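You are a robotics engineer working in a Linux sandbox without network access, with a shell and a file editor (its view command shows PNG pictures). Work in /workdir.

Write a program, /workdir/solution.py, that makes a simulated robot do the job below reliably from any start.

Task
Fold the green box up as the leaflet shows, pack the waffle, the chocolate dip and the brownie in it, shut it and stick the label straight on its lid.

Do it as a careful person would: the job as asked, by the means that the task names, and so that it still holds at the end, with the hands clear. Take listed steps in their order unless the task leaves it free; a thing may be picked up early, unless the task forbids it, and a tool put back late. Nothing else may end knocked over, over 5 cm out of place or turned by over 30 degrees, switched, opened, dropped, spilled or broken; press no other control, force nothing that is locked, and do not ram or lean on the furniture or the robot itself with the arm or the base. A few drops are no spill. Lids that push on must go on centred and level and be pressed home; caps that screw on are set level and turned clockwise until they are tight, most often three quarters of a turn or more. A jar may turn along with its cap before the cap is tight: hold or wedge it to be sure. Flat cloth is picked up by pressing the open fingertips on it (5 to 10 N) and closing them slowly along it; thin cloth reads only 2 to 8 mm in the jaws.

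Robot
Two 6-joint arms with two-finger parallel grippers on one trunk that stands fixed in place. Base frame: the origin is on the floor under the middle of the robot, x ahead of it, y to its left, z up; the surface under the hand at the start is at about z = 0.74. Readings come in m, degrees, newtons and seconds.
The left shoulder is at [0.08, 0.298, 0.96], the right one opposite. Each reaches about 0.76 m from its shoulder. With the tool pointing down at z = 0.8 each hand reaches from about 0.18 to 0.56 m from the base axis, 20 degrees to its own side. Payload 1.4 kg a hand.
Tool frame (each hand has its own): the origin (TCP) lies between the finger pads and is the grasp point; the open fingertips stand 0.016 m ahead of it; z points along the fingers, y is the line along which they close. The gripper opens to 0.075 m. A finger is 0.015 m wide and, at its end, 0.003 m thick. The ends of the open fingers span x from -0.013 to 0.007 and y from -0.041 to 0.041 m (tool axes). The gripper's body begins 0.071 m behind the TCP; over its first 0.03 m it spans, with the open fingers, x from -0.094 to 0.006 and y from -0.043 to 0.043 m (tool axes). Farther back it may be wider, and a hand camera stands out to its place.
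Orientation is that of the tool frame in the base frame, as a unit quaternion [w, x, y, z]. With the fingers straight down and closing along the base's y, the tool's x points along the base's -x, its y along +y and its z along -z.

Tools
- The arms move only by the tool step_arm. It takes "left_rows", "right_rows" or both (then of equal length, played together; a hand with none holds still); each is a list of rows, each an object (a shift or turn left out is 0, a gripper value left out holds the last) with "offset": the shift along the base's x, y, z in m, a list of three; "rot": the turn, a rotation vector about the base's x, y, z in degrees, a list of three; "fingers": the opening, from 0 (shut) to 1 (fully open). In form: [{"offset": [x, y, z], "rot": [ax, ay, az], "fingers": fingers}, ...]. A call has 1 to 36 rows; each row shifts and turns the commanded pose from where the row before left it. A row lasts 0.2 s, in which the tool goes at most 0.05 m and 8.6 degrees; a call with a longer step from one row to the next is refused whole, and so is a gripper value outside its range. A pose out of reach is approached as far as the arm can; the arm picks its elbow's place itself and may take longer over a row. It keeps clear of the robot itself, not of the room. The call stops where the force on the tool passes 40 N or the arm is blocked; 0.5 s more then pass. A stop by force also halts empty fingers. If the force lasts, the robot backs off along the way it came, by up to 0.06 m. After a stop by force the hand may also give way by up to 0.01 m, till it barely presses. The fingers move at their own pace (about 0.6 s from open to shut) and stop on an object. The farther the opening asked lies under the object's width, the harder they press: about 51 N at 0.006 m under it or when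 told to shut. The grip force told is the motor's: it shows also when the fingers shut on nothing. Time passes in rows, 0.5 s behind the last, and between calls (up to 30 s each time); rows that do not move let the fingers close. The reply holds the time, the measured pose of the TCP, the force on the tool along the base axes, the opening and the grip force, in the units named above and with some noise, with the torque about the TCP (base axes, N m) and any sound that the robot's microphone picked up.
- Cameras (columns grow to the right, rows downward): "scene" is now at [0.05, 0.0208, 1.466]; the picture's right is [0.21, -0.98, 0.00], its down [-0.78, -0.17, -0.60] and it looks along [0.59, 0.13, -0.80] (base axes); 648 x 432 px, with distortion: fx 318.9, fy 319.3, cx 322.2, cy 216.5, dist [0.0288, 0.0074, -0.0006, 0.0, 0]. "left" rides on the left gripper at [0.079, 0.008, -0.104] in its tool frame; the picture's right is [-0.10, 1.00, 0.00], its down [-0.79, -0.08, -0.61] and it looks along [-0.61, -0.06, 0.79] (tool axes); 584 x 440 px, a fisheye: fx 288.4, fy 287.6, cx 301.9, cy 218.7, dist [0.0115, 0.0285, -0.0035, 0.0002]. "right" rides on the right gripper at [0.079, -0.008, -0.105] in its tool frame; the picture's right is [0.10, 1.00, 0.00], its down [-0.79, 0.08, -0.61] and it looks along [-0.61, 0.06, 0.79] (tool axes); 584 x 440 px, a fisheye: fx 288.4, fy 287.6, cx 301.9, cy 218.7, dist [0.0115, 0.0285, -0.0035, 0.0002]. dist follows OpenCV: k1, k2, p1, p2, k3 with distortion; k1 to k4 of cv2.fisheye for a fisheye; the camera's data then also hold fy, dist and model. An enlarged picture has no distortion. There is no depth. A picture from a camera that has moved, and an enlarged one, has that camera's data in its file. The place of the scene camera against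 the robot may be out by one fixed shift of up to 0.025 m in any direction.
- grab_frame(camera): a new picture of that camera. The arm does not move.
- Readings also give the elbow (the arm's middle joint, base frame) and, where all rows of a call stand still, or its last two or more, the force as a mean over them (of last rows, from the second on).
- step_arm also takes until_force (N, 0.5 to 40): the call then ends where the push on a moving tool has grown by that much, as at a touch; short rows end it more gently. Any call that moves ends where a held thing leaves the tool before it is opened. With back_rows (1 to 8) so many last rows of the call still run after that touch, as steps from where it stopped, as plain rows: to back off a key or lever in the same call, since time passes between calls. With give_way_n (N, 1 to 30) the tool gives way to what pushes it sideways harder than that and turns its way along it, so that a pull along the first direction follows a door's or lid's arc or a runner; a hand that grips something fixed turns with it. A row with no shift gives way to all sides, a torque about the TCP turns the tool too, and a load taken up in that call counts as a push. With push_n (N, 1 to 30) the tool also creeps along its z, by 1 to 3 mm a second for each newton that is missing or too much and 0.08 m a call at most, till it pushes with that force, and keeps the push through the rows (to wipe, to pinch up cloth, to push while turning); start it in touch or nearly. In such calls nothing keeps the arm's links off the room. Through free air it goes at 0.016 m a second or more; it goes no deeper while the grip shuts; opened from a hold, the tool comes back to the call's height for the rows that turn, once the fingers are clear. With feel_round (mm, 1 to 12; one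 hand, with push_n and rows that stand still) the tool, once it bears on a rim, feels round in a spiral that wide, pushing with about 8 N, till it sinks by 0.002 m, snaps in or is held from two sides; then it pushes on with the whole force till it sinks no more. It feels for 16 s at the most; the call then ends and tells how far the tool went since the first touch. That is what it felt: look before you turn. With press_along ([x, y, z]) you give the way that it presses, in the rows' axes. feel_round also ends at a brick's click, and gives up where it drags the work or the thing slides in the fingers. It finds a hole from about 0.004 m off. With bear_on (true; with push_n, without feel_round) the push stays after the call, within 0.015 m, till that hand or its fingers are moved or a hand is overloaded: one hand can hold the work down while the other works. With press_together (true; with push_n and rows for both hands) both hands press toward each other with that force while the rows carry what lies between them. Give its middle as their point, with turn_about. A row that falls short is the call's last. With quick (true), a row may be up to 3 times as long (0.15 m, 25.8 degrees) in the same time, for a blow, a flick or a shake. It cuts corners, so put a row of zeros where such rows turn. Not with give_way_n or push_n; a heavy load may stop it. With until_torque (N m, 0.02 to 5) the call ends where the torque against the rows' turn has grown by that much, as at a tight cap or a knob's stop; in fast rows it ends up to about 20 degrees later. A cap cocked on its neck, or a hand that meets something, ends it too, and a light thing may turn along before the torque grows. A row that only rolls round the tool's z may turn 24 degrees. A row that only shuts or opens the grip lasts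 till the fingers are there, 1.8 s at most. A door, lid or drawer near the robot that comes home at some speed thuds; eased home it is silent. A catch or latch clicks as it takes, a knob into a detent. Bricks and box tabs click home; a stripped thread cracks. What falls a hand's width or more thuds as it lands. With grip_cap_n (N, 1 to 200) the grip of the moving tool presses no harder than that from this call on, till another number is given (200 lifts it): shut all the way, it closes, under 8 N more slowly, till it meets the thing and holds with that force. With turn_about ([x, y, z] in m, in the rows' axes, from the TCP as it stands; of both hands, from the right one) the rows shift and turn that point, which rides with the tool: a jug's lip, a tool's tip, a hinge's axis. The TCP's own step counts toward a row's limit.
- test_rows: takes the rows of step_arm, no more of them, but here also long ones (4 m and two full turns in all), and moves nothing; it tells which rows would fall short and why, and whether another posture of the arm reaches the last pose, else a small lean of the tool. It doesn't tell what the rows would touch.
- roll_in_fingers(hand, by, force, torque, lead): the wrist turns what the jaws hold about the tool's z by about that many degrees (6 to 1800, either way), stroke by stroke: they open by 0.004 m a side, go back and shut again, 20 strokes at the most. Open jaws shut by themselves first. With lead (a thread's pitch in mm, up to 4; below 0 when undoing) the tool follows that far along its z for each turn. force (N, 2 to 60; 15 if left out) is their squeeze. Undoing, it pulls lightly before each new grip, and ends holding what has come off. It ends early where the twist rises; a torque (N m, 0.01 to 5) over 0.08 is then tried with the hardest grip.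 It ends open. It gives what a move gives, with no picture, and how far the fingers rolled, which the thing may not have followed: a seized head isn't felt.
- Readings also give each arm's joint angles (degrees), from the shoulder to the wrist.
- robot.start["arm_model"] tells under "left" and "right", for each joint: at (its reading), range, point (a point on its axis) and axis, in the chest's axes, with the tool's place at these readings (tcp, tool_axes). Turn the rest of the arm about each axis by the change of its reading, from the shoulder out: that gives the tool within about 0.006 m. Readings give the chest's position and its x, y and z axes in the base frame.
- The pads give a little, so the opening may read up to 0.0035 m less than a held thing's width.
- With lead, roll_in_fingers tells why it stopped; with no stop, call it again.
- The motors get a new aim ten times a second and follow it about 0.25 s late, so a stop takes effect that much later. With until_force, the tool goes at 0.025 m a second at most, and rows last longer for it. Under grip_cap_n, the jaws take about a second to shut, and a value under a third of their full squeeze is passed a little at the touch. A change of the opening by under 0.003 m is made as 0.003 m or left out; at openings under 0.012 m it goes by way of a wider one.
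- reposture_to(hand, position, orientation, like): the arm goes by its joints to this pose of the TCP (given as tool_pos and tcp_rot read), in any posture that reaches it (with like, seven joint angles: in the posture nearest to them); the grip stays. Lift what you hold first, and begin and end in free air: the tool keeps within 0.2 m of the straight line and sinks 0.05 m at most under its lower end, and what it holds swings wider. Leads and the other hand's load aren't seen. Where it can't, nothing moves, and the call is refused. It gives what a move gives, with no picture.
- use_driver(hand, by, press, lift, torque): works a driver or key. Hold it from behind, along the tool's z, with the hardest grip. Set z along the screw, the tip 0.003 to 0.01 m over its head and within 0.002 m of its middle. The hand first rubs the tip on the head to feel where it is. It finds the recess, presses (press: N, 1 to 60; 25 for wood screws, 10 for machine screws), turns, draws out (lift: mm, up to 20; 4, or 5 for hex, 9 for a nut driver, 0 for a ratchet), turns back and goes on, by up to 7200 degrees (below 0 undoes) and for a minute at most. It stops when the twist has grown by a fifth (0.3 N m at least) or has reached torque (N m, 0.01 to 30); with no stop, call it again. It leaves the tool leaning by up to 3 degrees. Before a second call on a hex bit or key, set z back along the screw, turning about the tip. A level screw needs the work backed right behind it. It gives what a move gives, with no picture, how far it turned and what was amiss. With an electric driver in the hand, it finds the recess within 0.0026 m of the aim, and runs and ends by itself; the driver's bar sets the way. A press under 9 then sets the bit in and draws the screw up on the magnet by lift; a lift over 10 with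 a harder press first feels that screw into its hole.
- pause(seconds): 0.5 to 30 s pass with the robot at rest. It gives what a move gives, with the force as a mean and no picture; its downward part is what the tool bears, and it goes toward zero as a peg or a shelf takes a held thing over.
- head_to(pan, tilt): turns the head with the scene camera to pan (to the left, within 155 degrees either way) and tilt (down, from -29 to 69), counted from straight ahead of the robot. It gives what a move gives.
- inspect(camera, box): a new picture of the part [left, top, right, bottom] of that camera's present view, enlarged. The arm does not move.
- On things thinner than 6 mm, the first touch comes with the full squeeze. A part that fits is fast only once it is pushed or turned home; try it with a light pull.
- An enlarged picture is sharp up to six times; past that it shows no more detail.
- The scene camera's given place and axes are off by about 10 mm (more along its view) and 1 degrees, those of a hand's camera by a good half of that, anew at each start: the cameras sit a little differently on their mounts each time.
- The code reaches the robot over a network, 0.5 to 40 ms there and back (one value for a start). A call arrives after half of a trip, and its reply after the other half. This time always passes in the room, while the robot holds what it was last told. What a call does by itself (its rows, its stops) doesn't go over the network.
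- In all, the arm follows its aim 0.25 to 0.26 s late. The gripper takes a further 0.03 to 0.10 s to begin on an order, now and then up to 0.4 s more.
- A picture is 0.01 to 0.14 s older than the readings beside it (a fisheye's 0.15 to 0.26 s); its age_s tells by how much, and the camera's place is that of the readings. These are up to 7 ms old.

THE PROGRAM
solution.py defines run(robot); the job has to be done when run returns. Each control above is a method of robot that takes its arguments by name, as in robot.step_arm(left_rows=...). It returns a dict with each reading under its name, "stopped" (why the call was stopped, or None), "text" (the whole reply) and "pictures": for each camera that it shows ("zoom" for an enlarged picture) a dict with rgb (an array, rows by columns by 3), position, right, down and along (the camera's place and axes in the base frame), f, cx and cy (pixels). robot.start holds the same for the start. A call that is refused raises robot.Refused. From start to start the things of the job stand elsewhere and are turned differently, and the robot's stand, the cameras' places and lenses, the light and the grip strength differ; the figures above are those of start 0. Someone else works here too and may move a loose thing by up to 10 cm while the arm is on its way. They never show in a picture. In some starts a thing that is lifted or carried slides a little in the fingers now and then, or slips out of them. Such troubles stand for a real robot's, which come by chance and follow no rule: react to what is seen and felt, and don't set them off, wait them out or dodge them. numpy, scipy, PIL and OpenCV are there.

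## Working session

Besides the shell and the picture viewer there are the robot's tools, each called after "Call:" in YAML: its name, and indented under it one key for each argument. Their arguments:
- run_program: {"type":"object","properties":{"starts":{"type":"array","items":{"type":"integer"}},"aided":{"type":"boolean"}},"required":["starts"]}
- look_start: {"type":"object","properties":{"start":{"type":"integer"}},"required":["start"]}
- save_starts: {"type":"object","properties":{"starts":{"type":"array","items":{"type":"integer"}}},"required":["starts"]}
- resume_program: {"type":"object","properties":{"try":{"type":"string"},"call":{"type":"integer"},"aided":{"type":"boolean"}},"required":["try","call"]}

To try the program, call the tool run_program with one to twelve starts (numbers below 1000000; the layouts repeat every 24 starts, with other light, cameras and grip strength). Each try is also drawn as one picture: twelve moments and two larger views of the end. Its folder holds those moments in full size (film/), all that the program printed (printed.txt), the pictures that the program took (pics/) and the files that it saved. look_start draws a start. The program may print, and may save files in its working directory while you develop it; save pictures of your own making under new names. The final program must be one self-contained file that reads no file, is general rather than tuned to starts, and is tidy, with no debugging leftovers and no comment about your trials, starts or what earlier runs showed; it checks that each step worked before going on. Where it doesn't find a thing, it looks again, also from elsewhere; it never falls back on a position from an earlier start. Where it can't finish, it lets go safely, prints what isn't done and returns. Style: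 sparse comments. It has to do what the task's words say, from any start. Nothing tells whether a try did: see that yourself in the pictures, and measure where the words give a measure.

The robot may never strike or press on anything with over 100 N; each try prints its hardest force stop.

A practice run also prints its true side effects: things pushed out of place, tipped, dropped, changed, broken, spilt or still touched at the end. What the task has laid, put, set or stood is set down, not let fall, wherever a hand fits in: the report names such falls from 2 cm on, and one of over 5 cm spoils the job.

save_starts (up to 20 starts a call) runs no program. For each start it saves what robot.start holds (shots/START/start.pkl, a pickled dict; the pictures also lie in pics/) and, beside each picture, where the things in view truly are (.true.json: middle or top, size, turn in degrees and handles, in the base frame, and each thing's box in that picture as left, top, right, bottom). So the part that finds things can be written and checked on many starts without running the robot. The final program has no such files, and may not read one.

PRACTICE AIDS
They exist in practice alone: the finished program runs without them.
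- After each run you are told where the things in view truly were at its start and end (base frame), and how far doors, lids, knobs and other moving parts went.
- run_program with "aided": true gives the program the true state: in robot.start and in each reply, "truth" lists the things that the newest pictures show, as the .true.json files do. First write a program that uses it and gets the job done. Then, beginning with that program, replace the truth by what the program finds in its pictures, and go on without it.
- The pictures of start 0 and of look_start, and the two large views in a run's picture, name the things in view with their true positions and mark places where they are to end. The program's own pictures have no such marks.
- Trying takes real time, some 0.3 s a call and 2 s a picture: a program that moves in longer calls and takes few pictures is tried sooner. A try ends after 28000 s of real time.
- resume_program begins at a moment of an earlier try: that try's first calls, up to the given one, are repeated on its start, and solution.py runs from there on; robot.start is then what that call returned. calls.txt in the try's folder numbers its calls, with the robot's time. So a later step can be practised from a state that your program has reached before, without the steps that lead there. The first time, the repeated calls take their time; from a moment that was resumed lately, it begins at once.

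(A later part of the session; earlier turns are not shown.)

Call:
resume_program:
  try: "099_start217"
  call: 131

```text
start 217: the program ran to its end; ended at 175 s after 0 calls; force stops 0; side effects: box brownie broken; picture: runs/101_start217/film.png
truly, at the start (base frame, m): green box middle [0.412, 0.06, 0.741], turned -147.0 degrees; waffle middle [0.518, 0.432, 0.749], turned 133.0 degrees; green box inside top [0.414, 0.056, 0.743], turned -147.0 degrees; chocolate dip middle [0.34, 0.303, 0.748], turned 6.0 degrees; brownie middle [0.26, 0.512, 0.748], turned -56.0 degrees; label middle [0.467, -0.302, 0.815], turned -122.0 degrees; green box right wall top middle [0.264, -0.034, 0.741], turned to 0.0 degrees (shut 90.0, open 0.0); green box right outer wall middle [0.296, -0.014, 0.741], turned to 0.0 degrees (shut 90.0, open 0.0); green box right inner wall middle [0.234, -0.054, 0.741], turned to 0.0 degrees (shut 90.0, open 0.0); green box right back ear middle [0.355, -0.088, 0.741], turned to 0.0 degrees (shut 90.0, open 0.0); green box right front ear middle [0.254, 0.07, 0.741], turned to -0.0 degrees (shut 90.0, open 0.0); green box front wall middle [0.36, 0.14, 0.741], turned to 0.0 degrees (shut 90.0, open 0.0); green box left front ear middle [0.468, 0.208, 0.741], turned to -0.0 degrees (shut 90.0, open 0.0); green box back wall middle [0.463, -0.021, 0.741], turned to -0.0 degrees (shut 90.0, open 0.0); green box right lid wing middle [0.415, -0.164, 0.741], turned to 0.0 degrees (shut 90.0, open 0.0); green box lid middle [0.514, -0.1, 0.741], turned to -0.0 degrees (shut 90.0, open 0.0)
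truly, at the end (base frame, m): green box middle [0.422, 0.054, 0.742], turned -93.0 degrees; waffle middle [0.518, 0.432, 0.749], turned 133.0 degrees; green box inside top [0.426, 0.054, 0.743], turned -93.0 degrees; chocolate dip middle [0.319, 0.333, 0.748], turned 1.0 degrees; brownie middle [0.322, 0.517, 0.748], turned -58.0 degrees; label middle [0.467, -0.302, 0.815], turned -122.0 degrees; label feeder middle [0.499, -0.322, 0.777], turned -122.0 degrees; green box left inner wall middle [0.431, 0.266, 0.742], turned to -0.0 degrees (shut 90.0, open 0.0); green box left front ear middle [0.333, 0.186, 0.742], turned to 0.0 degrees (shut 90.0, open 0.0); green box left wall top middle [0.429, 0.229, 0.742], turned to 0.2 degrees (shut 90.0, open 0.0); green box left outer wall middle [0.428, 0.192, 0.742], turned to -0.0 degrees (shut 90.0, open 0.0); green box right inner wall middle [0.412, -0.157, 0.742], turned to 0.2 degrees (shut 90.0, open 0.0)
truly, parts that move: green box right wall top turns from 90 (shut) to 0 (open) degrees: 0 at the start, -0.1 to 0 on the way, -0.1 at the end; green box right outer wall turns from 90 (shut) to 0 (open) degrees: 0 at the start, 0 to 0 on the way, -0 at the end; green box right inner wall turns from 90 (shut) to 0 (open) degrees: 0 at the start, 0 to 0.2 on the way, 0.2 at the end; green box right back ear turns from 90 (shut) to 0 (open) degrees: 0 at the start, 0 to 0 on the way, 0 at the end; green box right front ear turns from 90 (shut) to 0 (open) degrees: -0 at the start, -0 to -0 on the way, 0 at the end; green box front wall turns from 90 (shut) to 0 (open) degrees: 0 at the start, 0 to 0 on the way, 0 at the end; green box left front ear turns from 90 (shut) to 0 (open) degrees: -0 at the start, -0 to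 -0 on the way, 0 at the end; green box back wall turns from 90 (shut) to 0 (open) degrees: -0 at the start, -0 to -0 on the way, -0 at the end
{'left_tool_pos': [0.2369, 0.4722, 0.9889], 'left_tcp_rot': [0.001, -0.196, 0.98, -0.02], 'left_wrist_force': [1.9, 1.0, 1.2], 'left_ft_torque': [0.02, -0.02, -0.04], 'left_grip_width': 0.075, 'left_grasp_force': 0.0, 'left_elbow': [0.0899, 0.328, 1.2232]} None
```

Call:
resume_program:
  try: "099_start217"
  call: 115

```text
start 217: the program ran to its end; ended at 155 s after 0 calls; force stops 0; side effects: box brownie is still touched; picture: runs/102_start217/film.png
truly, at the start (base frame, m): green box middle [0.412, 0.06, 0.741], turned -147.0 degrees; waffle middle [0.518, 0.432, 0.749], turned 133.0 degrees; green box inside top [0.414, 0.056, 0.743], turned -147.0 degrees; chocolate dip middle [0.34, 0.303, 0.748], turned 6.0 degrees; brownie middle [0.26, 0.512, 0.748], turned -56.0 degrees; label middle [0.467, -0.302, 0.815], turned -122.0 degrees; green box right wall top middle [0.264, -0.034, 0.741], turned to 0.0 degrees (shut 90.0, open 0.0); green box right outer wall middle [0.296, -0.014, 0.741], turned to 0.0 degrees (shut 90.0, open 0.0); green box right inner wall middle [0.234, -0.054, 0.741], turned to 0.0 degrees (shut 90.0, open 0.0); green box right back ear middle [0.355, -0.088, 0.741], turned to 0.0 degrees (shut 90.0, open 0.0); green box right front ear middle [0.254, 0.07, 0.741], turned to -0.0 degrees (shut 90.0, open 0.0); green box front wall middle [0.36, 0.14, 0.741], turned to 0.0 degrees (shut 90.0, open 0.0); green box left front ear middle [0.468, 0.208, 0.741], turned to -0.0 degrees (shut 90.0, open 0.0); green box back wall middle [0.463, -0.021, 0.741],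 turned to -0.0 degrees (shut 90.0, open 0.0); green box right lid wing middle [0.415, -0.164, 0.741], turned to 0.0 degrees (shut 90.0, open 0.0); green box lid middle [0.514, -0.1, 0.741], turned to -0.0 degrees (shut 90.0, open 0.0)
truly, at the end (base frame, m): green box middle [0.422, 0.054, 0.742], turned -93.0 degrees; waffle middle [0.518, 0.432, 0.749], turned 133.0 degrees; green box inside top [0.426, 0.054, 0.743], turned -93.0 degrees; chocolate dip middle [0.319, 0.333, 0.748], turned 1.0 degrees; brownie middle [0.258, 0.511, 0.749], turned -56.0 degrees; label middle [0.467, -0.302, 0.815], turned -122.0 degrees; green box left inner wall middle [0.431, 0.266, 0.742], turned to -0.0 degrees (shut 90.0, open 0.0); green box left wall top middle [0.429, 0.229, 0.742], turned to 0.2 degrees (shut 90.0, open 0.0); green box left front ear middle [0.333, 0.186, 0.742], turned to 0.0 degrees (shut 90.0, open 0.0); label feeder middle [0.499, -0.322, 0.777], turned -122.0 degrees; green box left outer wall middle [0.428, 0.192, 0.742], turned to -0.0 degrees (shut 90.0, open 0.0); green box left back ear middle [0.521, 0.177, 0.742], turned to 0.0 degrees (shut 90.0, open 0.0); green box right inner wall middle [0.412, -0.157, 0.742], turned to 0.2 degrees (shut 90.0, open 0.0)
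truly, parts that move: green box right wall top turns from 90 (shut) to 0 (open) degrees: 0 at the start, -0.1 to 0 on the way, -0.1 at the end; green box right outer wall turns from 90 (shut) to 0 (open) degrees: 0 at the start, 0 to 0 on the way, -0 at the end; green box right inner wall turns from 90 (shut) to 0 (open) degrees: 0 at the start, 0 to 0.2 on the way, 0.2 at the end; green box right back ear turns from 90 (shut) to 0 (open) degrees: 0 at the start, 0 to 0 on the way, 0 at the end; green box right front ear turns from 90 (shut) to 0 (open) degrees: -0 at the start, -0 to -0 on the way, 0 at the end; green box front wall turns from 90 (shut) to 0 (open) degrees: 0 at the start, 0 to 0 on the way, 0 at the end; green box left front ear turns from 90 (shut) to 0 (open) degrees: -0 at the start, -0 to -0 on the way, 0 at the end; green box back wall turns from 90 (shut) to 0 (open) degrees: -0 at the start, -0 to -0 on the way, -0 at the end
{'left_tool_pos': [0.2592, 0.513, 0.759], 'left_tcp_rot': [0.015, 0.479, 0.877, -0.025], 'left_wrist_force': [0.4, -0.4, 0.0], 'left_mean force': [0.64, 0.25, -0.1], 'left_ft_torque': [0.03, -0.01, 0.02], 'left_grip_width': 0.0375, 'left_grasp_force': 6.7, 'left_elbow': [0.1629, 0.386, 1.198]} None
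```

```bash
cd /workdir && sed -n 560,740p final_099.py
```

```text
    return [p for a, b in zip(points, points[1:]) for p in np.linspace(a, b, int(np.abs(np.subtract(b, a) / steps).max()) + 2)[1:]]


def shifted(T, d):
    return pose(T[:3, 3] + d, T[:3, :3])


def raised(T, dz):
    return shifted(T, [0, 0, dz])


def lifted(T, clear):
    """T, raised till all of the hand is this high over the table."""
    return raised(T, max(0.0, TABLE + clear - apply(T, HAND)[:, 2].min()))


SHORTFALL = re.compile(r"(left|right) hand out of reach.*?\(row (\d+):.*?short by ([\d.]+) m and ([\d.]+) deg")


def as_row(A, B, fingers):
    row = {"offset": (B[:3, 3] - A[:3, 3]).tolist(), "rot": np.degrees(logm(B[:3, :3] @ A[:3, :3].T)).tolist()}
    return row if fingers is None else {**row, "fingers": float(fingers)}


class Rig:
    """The robot: plays paths of true tool poses on either or both arms."""

    def __init__(self, robot):
        self.robot = robot
        self.left, self.right = self.arms = [Arm(robot.start, hand) for hand in HANDS]
        self.reply = robot.start
        self.clicks = 0
        self.adrift = set()

    def other(self, arm):
        return self.right if arm is self.left else self.left

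    def apart(self, joints):
        """The room between the two arms, with these joints for either."""
        left, right = (arm.balls(joints.get(arm, arm.aim)) for arm in self.arms)
        return (np.linalg.norm(left[:, None] - right, axis=-1) - BALLS[:, 4, None] - BALLS[:, 4]).min()

    def take(self, reply):
        self.reply = reply
        self.clicks += sum(row.count("click") for row in reply["text"].splitlines() if row.startswith("heard"))
        for arm in self.arms:
            arm.read(reply)

    def send(self, commands, skips=8, **options):
        """commands: {arm: [(commanded pose, fingers), ...]}, all equally long. Rows that fall short are skipped."""
        tracks = {arm: [(arm.told, None)] for arm in commands}
        for stage in zip(*commands.values()):
            gaps = [gap(track[-1][0], T) for track, (T, _) in zip(tracks.values(), stage)]
            n = int(max(max(1, np.ceil(d / 0.049), np.ceil(a / 8.4)) for d, a in gaps))
            for track, (T, fingers) in zip(tracks.values(), stage):
                track += [(blend(track[-1][0], T, (i + 1) / n), fingers) for i in range(n)]
        total = len(track) - 1
        count = min(total, 36)
        self.take(self.robot.step_arm(**{arm.hand + "_rows": [as_row(A, *b) for (A, _), b in zip(track, track[1:count + 1])]
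                                         for arm, track in tracks.items()}, **options))
        if self.reply["stopped"]:
            self.adrift |= {*HANDS}
        if "left the tool" in (self.reply["stopped"] or "") and skips:
            row = min(int(re.search(r"row (\d+)", self.reply["stopped"] + " row 1")[1]), total)
            rest = {arm: tracks[arm][row:] if arm in tracks else [(arm.told, None)] * (total + 1 - row) for arm in self.arms}
            for arm in self.arms:
                arm.told = read_pose(self.reply, arm.hand)
            return self.send(rest, skips - 1, **options)
        if self.reply["stopped"]:
            why, holding = self.reply["stopped"], {arm: (arm.goal, 0.8 * arm.load) for arm in self.arms if arm not in commands}
            for arm in self.arms:
                arm.restart(self.reply)
            for arm, (T, load) in holding.items():
                if load.any():
                    self.play({arm: [T] * 3}, loads={arm: load})
            raise Stopped(why)
        short = {hand: (int(row), 1000 * float(d) + float(a)) for hand, row, d, a in SHORTFALL.findall(self.reply["text"])}
        self.adrift |= {*short}
        count = min([count] + [row for row, _ in short.values()])
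        for arm, track in tracks.items():
            before, arm.told = track[count - 1][0], track[count][0]
            if arm.hand in short:
                arm.told = blend(arm.told, before, min(1.0, short[arm.hand][1] / (gap(before, arm.told) @ np.array([1000, 1]) + 0.01)))
        if short and not skips:
            for arm in commands:
                arm.restart(self.reply)
                arm.told = tracks[arm][count - 1][0]
            raise Stopped("the arms can't follow a path")
        if count < total:
            self.send({arm: track[count + 1:] for arm, track in tracks.items()}, skips - bool(short), **options)

    def find_aim(self, arm):
        """After a stop or a detour the robot's aim is not quite known; it lies midway between where small swings end."""
        if arm.hand in self.adrift or np.abs(arm.aim - PLAY * arm.way - arm.q).max() > np.radians(2.2):
            ends, swing = [], 1.5 * FRICTION + 0.005
            self.adrift.discard(arm.hand)
            for ways in ((-1, -1, 1, 1), (-1, -1)):
                self.send({arm: [(arm.chain.fk(arm.aim + way * swing), None) for way in ways]})
                ends.append(arm.q)
            arm.told, arm.aim = arm.chain.fk(np.mean(ends, 0) - swing), arm.q.copy()
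            arm.way, arm.trim = -np.ones(6), np.zeros(6)

    def allowed(self, moves):
        """Whether the robot finds room between its own parts for these moves (arm, pose, load), one after the other."""
        twins, rows = {arm: copy(arm) for arm in self.arms}, {hand + "_rows": [] for hand in HANDS}
        for mover, T, load in moves:
            for arm, twin in twins.items():
                before = twin.told
                if arm is mover:
                    twin.aim = twin.nearest(T, twin.posture(T))
                    with suppress(Trouble):
                        twin.told = twin.step_to(T, np.asarray(load, float))
                rows[arm.hand + "_rows"].append(as_row(before, twin.told, None))
        text = self.robot.test_rows(**rows)["text"]
        return "other arm" not in text and "robot's body" not in text

    def play(self, paths, fingers=None, loads={}, ease=2.0, **options):
        """paths: {arm: [true poses]}, one pose a row; the shorter one waits at its end. Loads change evenly."""
        n = max(len(p) for p in paths.values())
        commands, before = {}, [dict(vars(arm)) for arm in self.arms]
        for arm in {*paths, *loads}:
            path = list(paths.get(arm, [arm.goal]))
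            path += path[-1:] * (n - len(path))
            f = fingers.get(arm) if isinstance(fingers, dict) else fingers if arm in paths else None
            forces = np.linspace(arm.load, np.asarray(loads.get(arm, arm.load), float), n + 1)[1:]
            try:
                steps = [arm.step_to(T, load, ease) for T, load in zip(path, forces)]
            except Trouble:
                for each, state in zip(self.arms, before):
                    vars(each).update(state)
                raise
            commands[arm] = list(zip(steps, f if np.ndim(f) else [f] * n))
        self.send(commands, **options)

    def bear(self, loads, rows=4):
        self.play({arm: [arm.goal] * rows for arm in loads}, loads=loads)

    def settle(self, arms, tolerance=0.001):
        """Joints that stick and slip hunt round their aim, so less is asked with each try."""
        for k in range(7):
            late = [arm for arm in arms if gap(arm.T, arm.goal)[0] > tolerance + 0.0006 * k]
            if not late:
                break
            self.send({arm: [(arm.correct(), None)] * 2 for arm in late})

    def insist(self, arm, tolerance, newtons, tries=6):
        """Pushes harder, up to this force, till the fingertips are at their goal; False if they don't get there."""
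        for _ in range(tries):
            if np.linalg.norm(arm.lag) < tolerance:
                break
            J = arm.chain.jacobian(arm.q)[1][:3]
            load = arm.load + 0.6 * np.linalg.solve(J * SOFTNESS @ J.T, arm.lag)
            self.bear({arm: load * min(1.0, newtons / np.linalg.norm(load))}, 2)
        return np.linalg.norm(arm.lag) < tolerance

    def go(self, goals, fingers=None, step=0.035, turn=6.5, tolerance=None, **options):
        """goals: {arm: pose or list of poses}, joined by straight lines."""
        paths = {arm: through(arm.goal, g if isinstance(g, list) else [g], step, turn) for arm, g in goals.items()}
        self.play(paths, fingers, **options)
        if tolerance:
            self.settle(list(goals), tolerance)

    def grip(self, arm, fingers, **options):
        for _ in range(3):
            before = arm.width
            self.send({arm: [(arm.told, fingers)] * 3}, **options)
            if abs(arm.width - before) < 0.002 or abs(arm.width - fingers * OPEN) < 0.004:
                break


# ---------------------------------------------------------------- finding the blank, calibrating

def square(size):
    return np.ones((size, size), np.uint8)


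def find_shape(view, layer, z, outlines, turns, where=None, against=None, cell=0.003):
    """How well these outlines match the layer at their best place on the plane z, and that place on the table.

    The layer should be 1 within them and 0 round them, or within the outlines `against`."""
    def drawn(polygons, yaw):
```

```bash
cd /workdir; grep -h "gripped waffle" runs/09[478]*/log.txt | awk '{printf "%s/%s ", $(NF-1),$NF}'; echo; grep -h "\] pushed w\[" runs/09[478]*/log.txt | awk '{printf "%s/%s ", $(NF-1),$NF}'; echo; grep -h "gripped choc" runs/09[478]*/log.txt | awk '{printf "%s/%s ", $(NF-1),$NF}'; echo; grep -n "^FOOD" -A2 src/36_things.py; cat > solution.py <<'P'
def run(robot):
    def grip(w, cap, rows=3):
        t = run.t
        r = robot.step_arm(left_rows=[{"fingers": w / 75}] * rows, grip_cap_n=cap)
        run.t = r["t"]
        return "%.1f/%.1fN(%.1fs)" % (1000 * r["left_grip_width"], r["left_grasp_force"], r["t"] - t)
    run.t = robot.start["t"]
    for w in (44, 42, 41, 40, 39, 38):
        grip(55, 3.5)
        print("explicit", w, grip(w, 3.5), grip(w, 3.5))
    for cap in (1, 2, 2.7, 3.5):
        out = []
        for w in (75, 73.5, 72, 50, 48.5, 47, 45.5, 44):
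            grip(75, cap); grip(60, cap); grip(w, cap)
            out.append("%s: %s %s" % (w, grip(0, cap), grip(0, cap)))
        print("cap", cap, " | ".join(out))
    grip(75, 3.5)
P
```

```text
g3.6/w47 g4.5/w48 g2.4/w51 g3.8/w48 g4.9/w48 g3.6/w48 g3.5/w47 g3.3/w47 g3.9/w48 g4.1/w47 g3.1/w47 g2.9/w48 g3.2/w48 g4.5/w47 g4.0/w49 g4.0/w48 g4.3/w48 g5.6/w47 g3.1/w48 g3.7/w48 g4.0/w48 g4.4/w48 g4.1/w48 g4.2/w48 g4.1/w48 g3.9/w48 g4.3/w47 g3.2/w48 g4.6/w47 g5.8/w45 g3.1/w48 g4.2/w48 g3.8/w48 g3.9/w48 g4.0/w49 g4.3/w47 g3.1/w49 g3.9/w48 g4.4/w48 g3.1/w50 g3.6/w48 g2.8/w48 g3.1/w52 g2.5/w54 g6.0/w46 g3.6/w47 g4.3/w47 g4.2/w48 g3.9/w48 g3.9/w48 g5.0/w47 g4.0/w48 g5.2/w47 g3.3/w48 g3.4/w49 g3.4/w48 g2.6/w49 g3.7/w48 g2.5/w49 g2.5/w51 g2.0/w50 g1.7/w50 g2.3/w50 g2.4/w49 g4.1/w48 g3.0/w50 g3.9/w48 
g0.0/w51 g0.1/w49 g0.1/w49 g0.2/w48 g0.1/w48 g0.1/w49 g0.1/w50 g0.1/w49 g0.0/w51 g0.1/w48 g0.0/w48 g0.3/w49 g0.1/w49 g0.0/w49 g0.1/w48 g0.1/w49 g0.1/w50 g0.0/w50 g0.1/w50 g0.1/w50 g0.1/w51 g0.0/w49 g0.1/w48 g0.1/w48 g0.0/w51 g0.1/w49 g0.0/w51 g0.1/w51 g0.0/w50 g0.0/w50 g0.2/w50 g0.0/w48 g0.2/w49 g0.0/w49 
g2.2/w51 g7.4/w51 g7.0/w51 g2.7/w51 g5.6/w51 g6.2/w51 g7.5/w51 g4.4/w51 g3.0/w52 g6.4/w51 g6.4/w51 g2.3/w52 g7.5/w51 g6.1/w51 g6.7/w51 g7.1/w51 g5.7/w51 g7.0/w51 g6.9/w51 g2.9/w51 g6.4/w51 g6.5/w51 g2.5/w51 g2.9/w52 g2.9/w52 g5.9/w51 g8.0/w51 g7.6/w51 g2.8/w52 g6.3/w51 g6.3/w51 g7.2/w51 g3.3/w52 g3.0/w52 g6.6/w51 g3.0/w52 g2.7/w51 g3.0/w51 g3.3/w52 g5.1/w51 g3.1/w52 g7.0/w51 g6.9/w51 g2.5/w52 g8.0/w51 g6.8/w51 g3.3/w52 g7.6/w51 g7.5/w51 g2.4/w52 g2.5/w52 g6.3/w51 g2.0/w52 g6.7/w51 g2.1/w52 
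5:FOOD = {"waffle": mm(120, 56, 18), "chocolate dip": mm(52, 52, 17), "brownie": mm(65, 45, 16)}
6-FEEDER = mm(120, 118, 75)
7-LABEL = mm(60, 90, 0)
```

Call:
resume_program:
  try: "099_start217"
  call: 113

```text
start 217: the program ran to its end; ended at 436 s after 179 calls; force stops 0; side effects: box brownie broken; picture: runs/103_start217/film.png
truly, at the start (base frame, m): green box middle [0.412, 0.06, 0.741], turned -147.0 degrees; waffle middle [0.518, 0.432, 0.749], turned 133.0 degrees; green box inside top [0.414, 0.056, 0.743], turned -147.0 degrees; chocolate dip middle [0.34, 0.303, 0.748], turned 6.0 degrees; brownie middle [0.26, 0.512, 0.748], turned -56.0 degrees; label middle [0.467, -0.302, 0.815], turned -122.0 degrees; green box right wall top middle [0.264, -0.034, 0.741], turned to 0.0 degrees (shut 90.0, open 0.0); green box right outer wall middle [0.296, -0.014, 0.741], turned to 0.0 degrees (shut 90.0, open 0.0); green box right inner wall middle [0.234, -0.054, 0.741], turned to 0.0 degrees (shut 90.0, open 0.0); green box right back ear middle [0.355, -0.088, 0.741], turned to 0.0 degrees (shut 90.0, open 0.0); green box right front ear middle [0.254, 0.07, 0.741], turned to -0.0 degrees (shut 90.0, open 0.0); green box front wall middle [0.36, 0.14, 0.741], turned to 0.0 degrees (shut 90.0, open 0.0); green box left front ear middle [0.468, 0.208, 0.741], turned to -0.0 degrees (shut 90.0, open 0.0); green box back wall middle [0.463, -0.021, 0.741], turned to -0.0 degrees (shut 90.0, open 0.0); green box right lid wing middle [0.415, -0.164, 0.741], turned to 0.0 degrees (shut 90.0, open 0.0); green box lid middle [0.514, -0.1, 0.741], turned to -0.0 degrees (shut 90.0, open 0.0)
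truly, at the end (base frame, m): green box middle [0.422, 0.054, 0.742], turned -93.0 degrees; waffle middle [0.518, 0.432, 0.749], turned 133.0 degrees; green box inside top [0.426, 0.054, 0.743], turned -93.0 degrees; chocolate dip middle [0.319, 0.333, 0.748], turned 1.0 degrees; brownie middle [0.256, 0.511, 0.748], turned -56.0 degrees; label middle [0.467, -0.302, 0.815], turned -122.0 degrees; green box left inner wall middle [0.431, 0.266, 0.742], turned to -0.0 degrees (shut 90.0, open 0.0); green box left wall top middle [0.429, 0.229, 0.742], turned to 0.2 degrees (shut 90.0, open 0.0); green box left front ear middle [0.333, 0.186, 0.742], turned to 0.0 degrees (shut 90.0, open 0.0); label feeder middle [0.499, -0.322, 0.777], turned -122.0 degrees; green box left outer wall middle [0.428, 0.192, 0.742], turned to -0.0 degrees (shut 90.0, open 0.0); green box left back ear middle [0.521, 0.177, 0.742], turned to 0.0 degrees (shut 90.0, open 0.0); green box right inner wall middle [0.412, -0.157, 0.742], turned to 0.2 degrees (shut 90.0, open 0.0)
truly, parts that move: green box right wall top turns from 90 (shut) to 0 (open) degrees: 0 at the start, -0.1 to 0 on the way, -0.1 at the end; green box right outer wall turns from 90 (shut) to 0 (open) degrees: 0 at the start, 0 to 0 on the way, -0 at the end; green box right inner wall turns from 90 (shut) to 0 (open) degrees: 0 at the start, 0 to 0.2 on the way, 0.2 at the end; green box right back ear turns from 90 (shut) to 0 (open) degrees: 0 at the start, 0 to 0 on the way, 0 at the end; green box right front ear turns from 90 (shut) to 0 (open) degrees: -0 at the start, -0 to -0 on the way, 0 at the end; green box front wall turns from 90 (shut) to 0 (open) degrees: 0 at the start, 0 to 0 on the way, 0 at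 the end; green box left front ear turns from 90 (shut) to 0 (open) degrees: -0 at the start, -0 to -0 on the way, 0 at the end; green box back wall turns from 90 (shut) to 0 (open) degrees: -0 at the start, -0 to -0 on the way, -0 at the end
explicit 44 42.7/1.3N(1.7s) 42.7/1.0N(1.1s)
explicit 42 42.3/1.2N(1.9s) 42.3/1.4N(1.1s)
explicit 41 39.0/2.8N(1.8s) 39.8/3.2N(1.6s)
explicit 40 38.9/4.0N(1.7s) 39.0/4.6N(1.1s)
explicit 39 39.0/4.5N(2.1s) 39.0/4.0N(1.1s)
explicit 38 39.0/4.1N(1.9s) 39.0/4.3N(1.1s)
cap 1 75: 42.3/1.9N(3.1s) 42.3/1.5N(1.1s) | 73.5: 42.3/1.2N(2.8s) 42.3/1.7N(1.2s) | 72: 44.1/0.3N(3.3s) 39.7/3.4N(1.6s) | 50: 43.9/0.7N(1.5s) 39.9/2.6N(1.6s) | 48.5: 42.3/1.6N(1.3s) 42.3/1.4N(1.1s) | 47: 43.2/1.2N(1.3s) 43.2/1.0N(1.1s) | 45.5: 39.6/4.0N(1.5s) 39.6/4.0N(1.2s) | 44: 43.8/1.0N(1.1s) 43.8/0.7N(1.1s)
cap 2 75: 40.4/2.6N(3.1s) 40.4/3.2N(1.1s) | 73.5: 38.6/4.6N(3.6s) 38.6/4.9N(1.1s) | 72: 40.1/2.8N(3.3s) 40.1/2.8N(1.1s) | 50: 41.6/2.2N(1.5s) 41.6/1.8N(1.1s) | 48.5: 40.1/2.5N(1.3s) 40.1/3.0N(1.1s) | 47: 39.7/3.5N(1.3s) 39.7/4.1N(1.2s) | 45.5: 42.1/1.6N(1.3s) 42.1/1.5N(1.1s) | 44: 40.5/2.8N(1.1s) 40.4/2.5N(1.1s)
cap 2.7 75: 39.0/3.9N(3.3s) 39.0/4.1N(1.1s) | 73.5: 39.0/3.9N(3.1s) 39.0/3.9N(1.1s) | 72: 38.0/5.3N(3.5s) 38.0/6.1N(1.1s) | 50: 39.0/4.0N(1.5s) 39.0/4.2N(1.1s) | 48.5: 39.7/3.7N(1.3s) 39.7/3.2N(1.1s) | 47: 39.5/4.1N(1.3s) 39.5/3.8N(1.1s) | 45.5: 41.1/2.4N(1.1s) 41.1/2.6N(1.1s) | 44: 40.6/2.9N(1.5s) 40.5/2.2N(1.1s)
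cap 3.5 75: 36.0/8.6N(3.9s) 33.0/4.6N(1.6s) | 73.5: 36.5/3.3N(3.3s) 36.5/4.3N(1.1s) | 72: 35.3/5.3N(3.3s) 35.4/5.6N(1.1s) | 50: 37.8/2.0N(1.7s) 37.8/2.3N(1.1s) | 48.5: 35.9/4.3N(1.7s) 35.9/4.2N(1.1s) | 47: 37.8/1.8N(1.7s) 37.8/2.3N(1.1s) | 45.5: 37.6/2.6N(1.3s) 37.6/2.6N(1.1s) | 44: 34.7/6.3N(1.8s) 34.7/6.7N(1.1s)
```

```bash
cd /workdir && cat > solution.py <<'P'
def run(robot):
    def grip(w, cap, rows=3):
        r = robot.step_arm(left_rows=[{"fingers": w / 75}] * rows, grip_cap_n=cap)
        return "%.1f/%.1f" % (1000 * r["left_grip_width"], r["left_grasp_force"])
    for goal in (39.4, 38.7):
        out = []
        for w in (75, 75, 74.2, 73.5, 72.8, 72, 60, 50, 48.5, 47):
            grip(w, 200)
            out.append("%s %s" % (grip(goal, 3.5), grip(goal, 3.5)))
        print("goal", goal, " | ".join(out))
    grip(75, 3.5)
P
```

```text
(no output)
```

Call:
resume_program:
  try: "099_start217"
  call: 113

```text
start 217: the program ran to its end; ended at 253 s after 61 calls; force stops 0; side effects: box brownie broken; picture: runs/104_start217/film.png
truly, at the start (base frame, m): green box middle [0.412, 0.06, 0.741], turned -147.0 degrees; waffle middle [0.518, 0.432, 0.749], turned 133.0 degrees; green box inside top [0.414, 0.056, 0.743], turned -147.0 degrees; chocolate dip middle [0.34, 0.303, 0.748], turned 6.0 degrees; brownie middle [0.26, 0.512, 0.748], turned -56.0 degrees; label middle [0.467, -0.302, 0.815], turned -122.0 degrees; green box right wall top middle [0.264, -0.034, 0.741], turned to 0.0 degrees (shut 90.0, open 0.0); green box right outer wall middle [0.296, -0.014, 0.741], turned to 0.0 degrees (shut 90.0, open 0.0); green box right inner wall middle [0.234, -0.054, 0.741], turned to 0.0 degrees (shut 90.0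, open 0.0); green box right back ear middle [0.355, -0.088, 0.741], turned to 0.0 degrees (shut 90.0, open 0.0); green box right front ear middle [0.254, 0.07, 0.741], turned to -0.0 degrees (shut 90.0, open 0.0); green box front wall middle [0.36, 0.14, 0.741], turned to 0.0 degrees (shut 90.0, open 0.0); green box left front ear middle [0.468, 0.208, 0.741], turned to -0.0 degrees (shut 90.0, open 0.0); green box back wall middle [0.463, -0.021, 0.741], turned to -0.0 degrees (shut 90.0, open 0.0); green box right lid wing middle [0.415, -0.164, 0.741], turned to 0.0 degrees (shut 90.0, open 0.0); green box lid middle [0.514, -0.1, 0.741], turned to -0.0 degrees (shut 90.0, open 0.0)
truly, at the end (base frame, m): green box middle [0.422, 0.054, 0.742], turned -93.0 degrees; waffle middle [0.518, 0.432, 0.749], turned 133.0 degrees; green box inside top [0.426, 0.054, 0.743], turned -93.0 degrees; chocolate dip middle [0.319, 0.333, 0.748], turned 1.0 degrees; brownie middle [0.257, 0.511, 0.748], turned -56.0 degrees; label middle [0.467, -0.302, 0.815], turned -122.0 degrees; green box left inner wall middle [0.431, 0.266, 0.742], turned to -0.0 degrees (shut 90.0, open 0.0); green box left wall top middle [0.429, 0.229, 0.742], turned to 0.2 degrees (shut 90.0, open 0.0); green box left front ear middle [0.333, 0.186, 0.742], turned to 0.0 degrees (shut 90.0, open 0.0); label feeder middle [0.499, -0.322, 0.777], turned -122.0 degrees; green box left outer wall middle [0.428, 0.192, 0.742], turned to -0.0 degrees (shut 90.0, open 0.0); green box left back ear middle [0.521, 0.177, 0.742], turned to 0.0 degrees (shut 90.0, open 0.0); green box right inner wall middle [0.412, -0.157, 0.742], turned to 0.2 degrees (shut 90.0, open 0.0)
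truly, parts that move: green box right wall top turns from 90 (shut) to 0 (open) degrees: 0 at the start, 0 to 0 on the way, 0 at the end; green box right outer wall turns from 90 (shut) to 0 (open) degrees: 0 at the start, 0 to 0 on the way, 0 at the end; green box right inner wall turns from 90 (shut) to 0 (open) degrees: 0 at the start, 0 to 0.2 on the way, 0.2 at the end; green box right back ear turns from 90 (shut) to 0 (open) degrees: 0 at the start, 0 to 0 on the way, 0 at the end; green box right front ear turns from 90 (shut) to 0 (open) degrees: -0 at the start, -0 to -0 on the way, -0 at the end; green box front wall turns from 90 (shut) to 0 (open) degrees: 0 at the start, 0 to 0 on the way, 0 at the end; green box left front ear turns from 90 (shut) to 0 (open) degrees: -0 at the start, -0 to -0 on the way, 0 at the end; green box back wall turns from 90 (shut) to 0 (open) degrees: -0 at the start, -0 to -0 on the way, -0 at the end
goal 39.4 40.1/3.5 40.1/2.9 | 39.0/4.6 39.0/4.0 | 40.8/2.2 40.8/1.8 | 38.3/4.4 38.4/4.8 | 38.5/4.9 38.6/4.7 | 40.7/3.3 40.1/2.8 | 38.3/4.4 38.4/4.8 | 38.6/4.0 38.6/4.6 | 38.9/4.1 38.9/4.0 | 40.5/2.9 40.5/2.9
goal 38.7 39.0/3.9 39.0/4.1 | 40.1/3.0 40.1/3.0 | 33.4/7.9 39.0/1.1 | 37.5/2.2 37.5/1.9 | 38.7/0.7 38.7/1.2 | 38.2/1.6 38.2/1.4 | 38.5/1.2 38.5/1.7 | 38.1/1.8 38.1/1.3 | 38.4/1.4 38.4/1.5 | 37.8/2.6 37.8/1.5
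```

```bash
cd /workdir && grep -n "YIELD" -B1 -A1 src_bak_085/56_food.py | head -30; cat > solution.py <<'P'
import numpy as np
def run(robot):
    def grip(ws, cap):
        r = robot.step_arm(left_rows=[{"fingers": w / 75} for w in ws], grip_cap_n=cap)
        return "%.1f/%.1f" % (1000 * r["left_grip_width"], r["left_grasp_force"])
    out = []
    for k in range(50):
        grip([56, 52.5], 200)
        out.append(grip([49.2, 45.9, 42.6, 39.3], 200))
    print(" ".join(out))
    grip([75], 3.5)
P
```

```text
4-# The jaws are not told to shut any farther than to this part of the food's width.
5:YIELD = {"waffle": 0.875, "chocolate dip": 0.96, "brownie": 0.875}
6-
--
74-        self.go({arm: T}, step=0.003, tolerance=0.0015)
75:        self.grip(arm, span(name, G) * YIELD[name] / OPEN, grip_cap_n=GENTLE)
76-        self.trace("gripped " + name, arm)
```

Call:
resume_program:
  try: "099_start217"
  call: 113

```text
start 217: the program ran to its end; ended at 293 s after 101 calls; force stops 0; side effects: box brownie broken; picture: runs/105_start217/film.png
truly, at the start (base frame, m): green box middle [0.412, 0.06, 0.741], turned -147.0 degrees; waffle middle [0.518, 0.432, 0.749], turned 133.0 degrees; green box inside top [0.414, 0.056, 0.743], turned -147.0 degrees; chocolate dip middle [0.34, 0.303, 0.748], turned 6.0 degrees; brownie middle [0.26, 0.512, 0.748], turned -56.0 degrees; label middle [0.467, -0.302, 0.815], turned -122.0 degrees; green box right wall top middle [0.264, -0.034, 0.741], turned to 0.0 degrees (shut 90.0, open 0.0); green box right outer wall middle [0.296, -0.014, 0.741], turned to 0.0 degrees (shut 90.0, open 0.0); green box right inner wall middle [0.234, -0.054, 0.741], turned to 0.0 degrees (shut 90.0, open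 0.0); green box right back ear middle [0.355, -0.088, 0.741], turned to 0.0 degrees (shut 90.0, open 0.0); green box right front ear middle [0.254, 0.07, 0.741], turned to -0.0 degrees (shut 90.0, open 0.0); green box front wall middle [0.36, 0.14, 0.741], turned to 0.0 degrees (shut 90.0, open 0.0); green box left front ear middle [0.468, 0.208, 0.741], turned to -0.0 degrees (shut 90.0, open 0.0); green box back wall middle [0.463, -0.021, 0.741], turned to -0.0 degrees (shut 90.0, open 0.0); green box right lid wing middle [0.415, -0.164, 0.741], turned to 0.0 degrees (shut 90.0, open 0.0); green box lid middle [0.514, -0.1, 0.741], turned to -0.0 degrees (shut 90.0, open 0.0)
truly, at the end (base frame, m): green box middle [0.422, 0.054, 0.742], turned -93.0 degrees; waffle middle [0.518, 0.432, 0.749], turned 133.0 degrees; green box inside top [0.426, 0.054, 0.743], turned -93.0 degrees; chocolate dip middle [0.319, 0.333, 0.748], turned 1.0 degrees; brownie middle [0.257, 0.513, 0.748], turned -57.0 degrees; label middle [0.467, -0.302, 0.815], turned -122.0 degrees; green box left inner wall middle [0.431, 0.266, 0.742], turned to -0.0 degrees (shut 90.0, open 0.0); green box left wall top middle [0.429, 0.229, 0.742], turned to 0.2 degrees (shut 90.0, open 0.0); green box left front ear middle [0.333, 0.186, 0.742], turned to 0.0 degrees (shut 90.0, open 0.0); label feeder middle [0.499, -0.322, 0.777], turned -122.0 degrees; green box left outer wall middle [0.428, 0.192, 0.742], turned to -0.0 degrees (shut 90.0, open 0.0); green box left back ear middle [0.521, 0.177, 0.742], turned to 0.0 degrees (shut 90.0, open 0.0); green box right inner wall middle [0.412, -0.157, 0.742], turned to 0.2 degrees (shut 90.0, open 0.0)
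truly, parts that move: green box right wall top turns from 90 (shut) to 0 (open) degrees: 0 at the start, 0 to 0 on the way, 0 at the end; green box right outer wall turns from 90 (shut) to 0 (open) degrees: 0 at the start, 0 to 0 on the way, 0 at the end; green box right inner wall turns from 90 (shut) to 0 (open) degrees: 0 at the start, 0 to 0.2 on the way, 0.2 at the end; green box right back ear turns from 90 (shut) to 0 (open) degrees: 0 at the start, 0 to 0 on the way, 0 at the end; green box right front ear turns from 90 (shut) to 0 (open) degrees: -0 at the start, -0 to -0 on the way, -0 at the end; green box front wall turns from 90 (shut) to 0 (open) degrees: 0 at the start, 0 to 0 on the way, 0 at the end; green box left front ear turns from 90 (shut) to 0 (open) degrees: -0 at the start, -0 to -0 on the way, 0 at the end; green box back wall turns from 90 (shut) to 0 (open) degrees: -0 at the start, -0 to -0 on the way, -0 at the end
38.5/4.5 39.7/3.0 37.1/5.9 37.1/5.2 37.1/5.6 36.1/7.4 38.0/2.1 39.0/1.5 37.8/2.1 39.3/1.2 39.0/1.8 39.5/0.4 37.8/1.7 37.8/1.5 39.0/1.0 39.3/0.3 39.5/0.9 37.7/2.2 39.0/1.3 37.7/2.2 39.0/0.8 39.2/1.0 39.3/1.1 37.7/2.0 37.7/2.2 37.7/1.9 37.8/1.9 39.0/1.7 39.3/0.7 39.5/1.1 38.0/1.3 37.7/1.8 39.0/0.5 39.2/0.7 39.5/0.1 37.7/2.0 37.7/1.8 37.6/2.1 39.0/1.2 37.7/1.7 39.5/1.6 37.7/1.4 39.2/0.7 37.7/1.9 37.6/2.0 37.7/2.0 37.7/2.0 37.7/2.5 37.7/2.1 37.7/1.7
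```

```bash
cd /workdir && cat > solution.py <<'P'
import numpy as np
def run(robot):
    def grip(ws, cap):
        r = robot.step_arm(left_rows=[{"fingers": w / 75} for w in ws], grip_cap_n=cap)
        return "%.1f/%.1f" % (1000 * r["left_grip_width"], r["left_grasp_force"])
    rng = np.random.default_rng(1)
    for goal, cap, n in ((40.5, 2, 50), (0, 2, 50)):
        out = []
        for k in range(n):
            grip([float(rng.uniform(53, 58))], 200)
            out.append(grip([goal] * 2, cap))
        print(goal, cap, " ".join(out))
    grip([75], 3.5)
P
```

```text
(no output)
```

Call:
resume_program:
  try: "099_start217"
  call: 113

```text
start 217: the program ran to its end; ended at 425 s after 201 calls; force stops 0; side effects: none; picture: runs/106_start217/film.png
truly, at the start (base frame, m): green box middle [0.412, 0.06, 0.741], turned -147.0 degrees; waffle middle [0.518, 0.432, 0.749], turned 133.0 degrees; green box inside top [0.414, 0.056, 0.743], turned -147.0 degrees; chocolate dip middle [0.34, 0.303, 0.748], turned 6.0 degrees; brownie middle [0.26, 0.512, 0.748], turned -56.0 degrees; label middle [0.467, -0.302, 0.815], turned -122.0 degrees; green box right wall top middle [0.264, -0.034, 0.741], turned to 0.0 degrees (shut 90.0, open 0.0); green box right outer wall middle [0.296, -0.014, 0.741], turned to 0.0 degrees (shut 90.0, open 0.0); green box right inner wall middle [0.234, -0.054, 0.741], turned to 0.0 degrees (shut 90.0, open 0.0); green box right back ear middle [0.355, -0.088, 0.741], turned to 0.0 degrees (shut 90.0, open 0.0); green box right front ear middle [0.254, 0.07, 0.741], turned to -0.0 degrees (shut 90.0, open 0.0); green box front wall middle [0.36, 0.14, 0.741], turned to 0.0 degrees (shut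 90.0, open 0.0); green box left front ear middle [0.468, 0.208, 0.741], turned to -0.0 degrees (shut 90.0, open 0.0); green box back wall middle [0.463, -0.021, 0.741], turned to -0.0 degrees (shut 90.0, open 0.0); green box right lid wing middle [0.415, -0.164, 0.741], turned to 0.0 degrees (shut 90.0, open 0.0); green box lid middle [0.514, -0.1, 0.741], turned to -0.0 degrees (shut 90.0, open 0.0)
truly, at the end (base frame, m): green box middle [0.422, 0.054, 0.742], turned -93.0 degrees; waffle middle [0.518, 0.432, 0.749], turned 133.0 degrees; green box inside top [0.426, 0.054, 0.743], turned -93.0 degrees; chocolate dip middle [0.319, 0.333, 0.748], turned 1.0 degrees; brownie middle [0.257, 0.512, 0.748], turned -57.0 degrees; label middle [0.467, -0.302, 0.815], turned -122.0 degrees; green box left inner wall middle [0.431, 0.266, 0.742], turned to -0.0 degrees (shut 90.0, open 0.0); green box left wall top middle [0.429, 0.229, 0.742], turned to 0.2 degrees (shut 90.0, open 0.0); green box left front ear middle [0.333, 0.186, 0.742], turned to 0.0 degrees (shut 90.0, open 0.0); label feeder middle [0.499, -0.322, 0.777], turned -122.0 degrees; green box left outer wall middle [0.428, 0.192, 0.742], turned to -0.0 degrees (shut 90.0, open 0.0); green box left back ear middle [0.521, 0.177, 0.742], turned to 0.0 degrees (shut 90.0, open 0.0); green box right inner wall middle [0.412, -0.157, 0.742], turned to 0.2 degrees (shut 90.0, open 0.0)
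truly, parts that move: green box right wall top turns from 90 (shut) to 0 (open) degrees: 0 at the start, 0 to 0 on the way, 0 at the end; green box right outer wall turns from 90 (shut) to 0 (open) degrees: 0 at the start, 0 to 0 on the way, 0 at the end; green box right inner wall turns from 90 (shut) to 0 (open) degrees: 0 at the start, 0 to 0.2 on the way, 0.2 at the end; green box right back ear turns from 90 (shut) to 0 (open) degrees: 0 at the start, 0 to 0 on the way, 0 at the end; green box right front ear turns from 90 (shut) to 0 (open) degrees: -0 at the start, -0 to -0 on the way, -0 at the end; green box front wall turns from 90 (shut) to 0 (open) degrees: 0 at the start, 0 to 0 on the way, 0 at the end; green box left front ear turns from 90 (shut) to 0 (open) degrees: -0 at the start, -0 to -0 on the way, 0 at the end; green box back wall turns from 90 (shut) to 0 (open) degrees: -0 at the start, -0 to -0 on the way, -0 at the end
40.5 2 40.1/2.9 36.5/7.7 41.0/1.0 39.3/1.3 40.6/1.3 39.0/1.5 38.6/2.4 39.0/1.7 38.6/2.0 40.7/0.7 39.2/1.7 40.3/1.0 39.7/1.2 40.8/0.9 40.1/1.0 39.5/1.6 40.6/1.1 39.8/1.4 39.2/1.7 39.6/1.4 39.0/1.9 39.4/1.2 39.7/1.9 39.2/2.2 39.6/2.1 40.8/1.0 40.0/1.4 39.4/1.2 38.9/2.1 39.3/1.8 39.7/1.9 39.0/2.0 40.3/1.1 37.8/2.0 40.0/0.9 39.4/1.6 40.6/0.6 40.7/0.0 39.9/1.4 40.1/1.0 40.3/0.9 37.8/2.4 40.0/1.2 37.6/2.1 39.0/1.9 40.1/1.2 39.6/1.9 40.8/0.6 40.9/0.6 37.6/2.4
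0 2 37.3/2.7 37.2/3.2 39.6/1.1 37.3/2.6 39.7/1.5 37.3/2.8 37.8/2.7 39.2/1.6 37.8/2.5 36.6/3.8 39.0/2.3 36.9/3.8 36.6/3.3 39.0/1.5 37.6/2.6 39.0/1.3 37.0/3.6 36.9/2.9 39.2/1.1 36.9/2.8 37.5/3.0 39.8/1.9 36.7/4.3 37.3/3.3 37.0/2.9 36.9/3.6 39.2/1.3 37.7/2.7 37.3/3.0 37.8/2.5 37.5/3.0 39.0/1.5 39.4/1.3 37.2/3.9 37.2/3.4 37.7/2.3 39.2/2.1 39.6/1.7 39.0/1.4 36.9/3.8 39.2/1.1 37.8/2.3 39.2/2.0 36.9/3.4 37.5/2.7 37.1/3.6 37.7/2.4 37.3/2.8 39.7/2.0 37.3/3.4
```

```bash
cd /workdir; cat > solution.py <<'P'
def run(robot):
    s = robot.start
    print({k: s[k] for k in s if k.startswith("left_") and "joint" not in k}, s.get("stopped"))
    print(s["text"][:400])
P
```

```text
(no output)
```

Call:
resume_program:
  try: "099_start217"
  call: 126

```text
start 217: the program ran to its end; ended at 167 s after 0 calls; force stops 0; side effects: box brownie broken; box brownie is still touched; picture: runs/107_start217/film.png
truly, at the start (base frame, m): green box middle [0.412, 0.06, 0.741], turned -147.0 degrees; waffle middle [0.518, 0.432, 0.749], turned 133.0 degrees; green box inside top [0.414, 0.056, 0.743], turned -147.0 degrees; chocolate dip middle [0.34, 0.303, 0.748], turned 6.0 degrees; brownie middle [0.26, 0.512, 0.748], turned -56.0 degrees; label middle [0.467, -0.302, 0.815], turned -122.0 degrees; green box right wall top middle [0.264, -0.034, 0.741], turned to 0.0 degrees (shut 90.0, open 0.0); green box right outer wall middle [0.296, -0.014, 0.741], turned to 0.0 degrees (shut 90.0, open 0.0); green box right inner wall middle [0.234, -0.054, 0.741], turned to 0.0 degrees (shut 90.0, open 0.0); green box right back ear middle [0.355, -0.088, 0.741], turned to 0.0 degrees (shut 90.0, open 0.0); green box right front ear middle [0.254, 0.07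, 0.741], turned to -0.0 degrees (shut 90.0, open 0.0); green box front wall middle [0.36, 0.14, 0.741], turned to 0.0 degrees (shut 90.0, open 0.0); green box left front ear middle [0.468, 0.208, 0.741], turned to -0.0 degrees (shut 90.0, open 0.0); green box back wall middle [0.463, -0.021, 0.741], turned to -0.0 degrees (shut 90.0, open 0.0); green box right lid wing middle [0.415, -0.164, 0.741], turned to 0.0 degrees (shut 90.0, open 0.0); green box lid middle [0.514, -0.1, 0.741], turned to -0.0 degrees (shut 90.0, open 0.0)
truly, at the end (base frame, m): green box middle [0.422, 0.054, 0.742], turned -93.0 degrees; waffle middle [0.518, 0.432, 0.749], turned 133.0 degrees; green box inside top [0.426, 0.054, 0.743], turned -93.0 degrees; chocolate dip middle [0.319, 0.333, 0.748], turned 1.0 degrees; brownie middle [0.323, 0.517, 0.748], turned -58.0 degrees; label middle [0.467, -0.302, 0.815], turned -122.0 degrees; green box left inner wall middle [0.431, 0.266, 0.742], turned to -0.0 degrees (shut 90.0, open 0.0); green box left wall top middle [0.429, 0.229, 0.742], turned to 0.2 degrees (shut 90.0, open 0.0); green box left front ear middle [0.333, 0.186, 0.742], turned to 0.0 degrees (shut 90.0, open 0.0); green box left outer wall middle [0.428, 0.192, 0.742], turned to -0.0 degrees (shut 90.0, open 0.0); label feeder middle [0.499, -0.322, 0.777], turned -122.0 degrees; green box left back ear middle [0.521, 0.177, 0.742], turned to 0.0 degrees (shut 90.0, open 0.0); green box right inner wall middle [0.412, -0.157, 0.742], turned to 0.2 degrees (shut 90.0, open 0.0)
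truly, parts that move: green box right wall top turns from 90 (shut) to 0 (open) degrees: 0 at the start, 0 to 0 on the way, 0 at the end; green box right outer wall turns from 90 (shut) to 0 (open) degrees: 0 at the start, 0 to 0 on the way, 0 at the end; green box right inner wall turns from 90 (shut) to 0 (open) degrees: 0 at the start, 0 to 0.2 on the way, 0.2 at the end; green box right back ear turns from 90 (shut) to 0 (open) degrees: 0 at the start, 0 to 0 on the way, 0 at the end; green box right front ear turns from 90 (shut) to 0 (open) degrees: -0 at the start, -0 to -0 on the way, -0 at the end; green box front wall turns from 90 (shut) to 0 (open) degrees: 0 at the start, 0 to 0 on the way, 0 at the end; green box left front ear turns from 90 (shut) to 0 (open) degrees: -0 at the start, -0 to -0 on the way, 0 at the end; green box back wall turns from 90 (shut) to 0 (open) degrees: -0 at the start, -0 to -0 on the way, -0 at the end
{'left_tool_pos': [0.3241, 0.5182, 0.7553], 'left_tcp_rot': [0.012, 0.491, 0.871, -0.018], 'left_wrist_force': [-0.3, -0.9, 10.4], 'left_ft_torque': [0.0, -0.18, -0.03], 'left_grip_width': 0.031, 'left_grasp_force': 19.0, 'left_elbow': [0.2009, 0.392, 1.1782]} None
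t: 167.3
left_tool_pos: [0.3241, 0.5182, 0.7553]
left_tcp_rot: [0.012, 0.491, 0.871, -0.018]
left_wrist_force: [-0.3, -0.9, 10.4]
left_ft_torque: [0.0, -0.18, -0.03]
left_grip_width: 0.031
left_grasp_force: 19.0
left_joint angles: [-33.2, 34.2, 0.0, 115.5, 31.5, 87.8, -92.1]
left_elbow: [0.2009, 0.392, 1.1782]
right_tool_pos: [0.2419, -0.4733, 0.9829]
right_tcp_rot: [-0.002, 0.198, 0.98, 0.008]
ri
```

```bash
cd /workdir && grep -h "set down" runs/09[478]*/log.txt | sed -E 's/.*tip \[ *([-0-9.]+) +([-0-9.]+) +([-0-9.]+) *\] err.*F \[ *([-0-9.]+) +([-0-9.]+) +([-0-9.]+) *\] (g.*)/\1 \2 \6 \7/' | awk '{k=($1>-100&&$1<100&&$2<60&&$2>-60)?"box":"table"; c[k" "int($3)]++} END{for(x in c) print x, c[x]}' | sort -k1,1 -k2,2n | awk '{printf "%s:%s×%s ", $1,$2,$3}'; cat > solution.py <<'P'
import numpy as np
def run(robot):
    t = [robot.start["t"]]
    def do(rows, **o):
        r = robot.step_arm(left_rows=rows, **o)
        t.append(r["t"])
        return "%.1f/%.1f F%.0f %.1fs" % (1000 * r["left_grip_width"], r["left_grasp_force"], r["left_wrist_force"][2], t[-1] - t[-2])
    def z(d, n=2): return [{"offset": [0, 0, d / 1000 / n]}] * n
    for mode in ("held", "shut"):
        print(mode, do([{"fingers": 0}] * 3, grip_cap_n=2.2))
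        if mode == "held":
            r = robot.pause(seconds=0.5)
            print("pin", do([{"fingers": (r["left_grip_width"] - 0.0005) / 0.075}] * 2))
        print("up", do(z(20)), "|", do(z(0)), "|", do(z(-20, 4)))
        print("down", " | ".join(do(z(-5)) + " , " + do(z(0)) for _ in range(7)))
        do(z(35, 4)); do([{"fingers": 1}] * 2)
P
```

```text
box:-2×7 box:-1×11 box:0×29 box:1×36 box:2×14 box:3×4 box:4×1 table:-2×1 table:-1×2 table:0×7 table:1×13 table:2×15 table:3×9 table:4×10 table:5×3 table:6×7 table:7×1 table:8×2 table:12×1 
```

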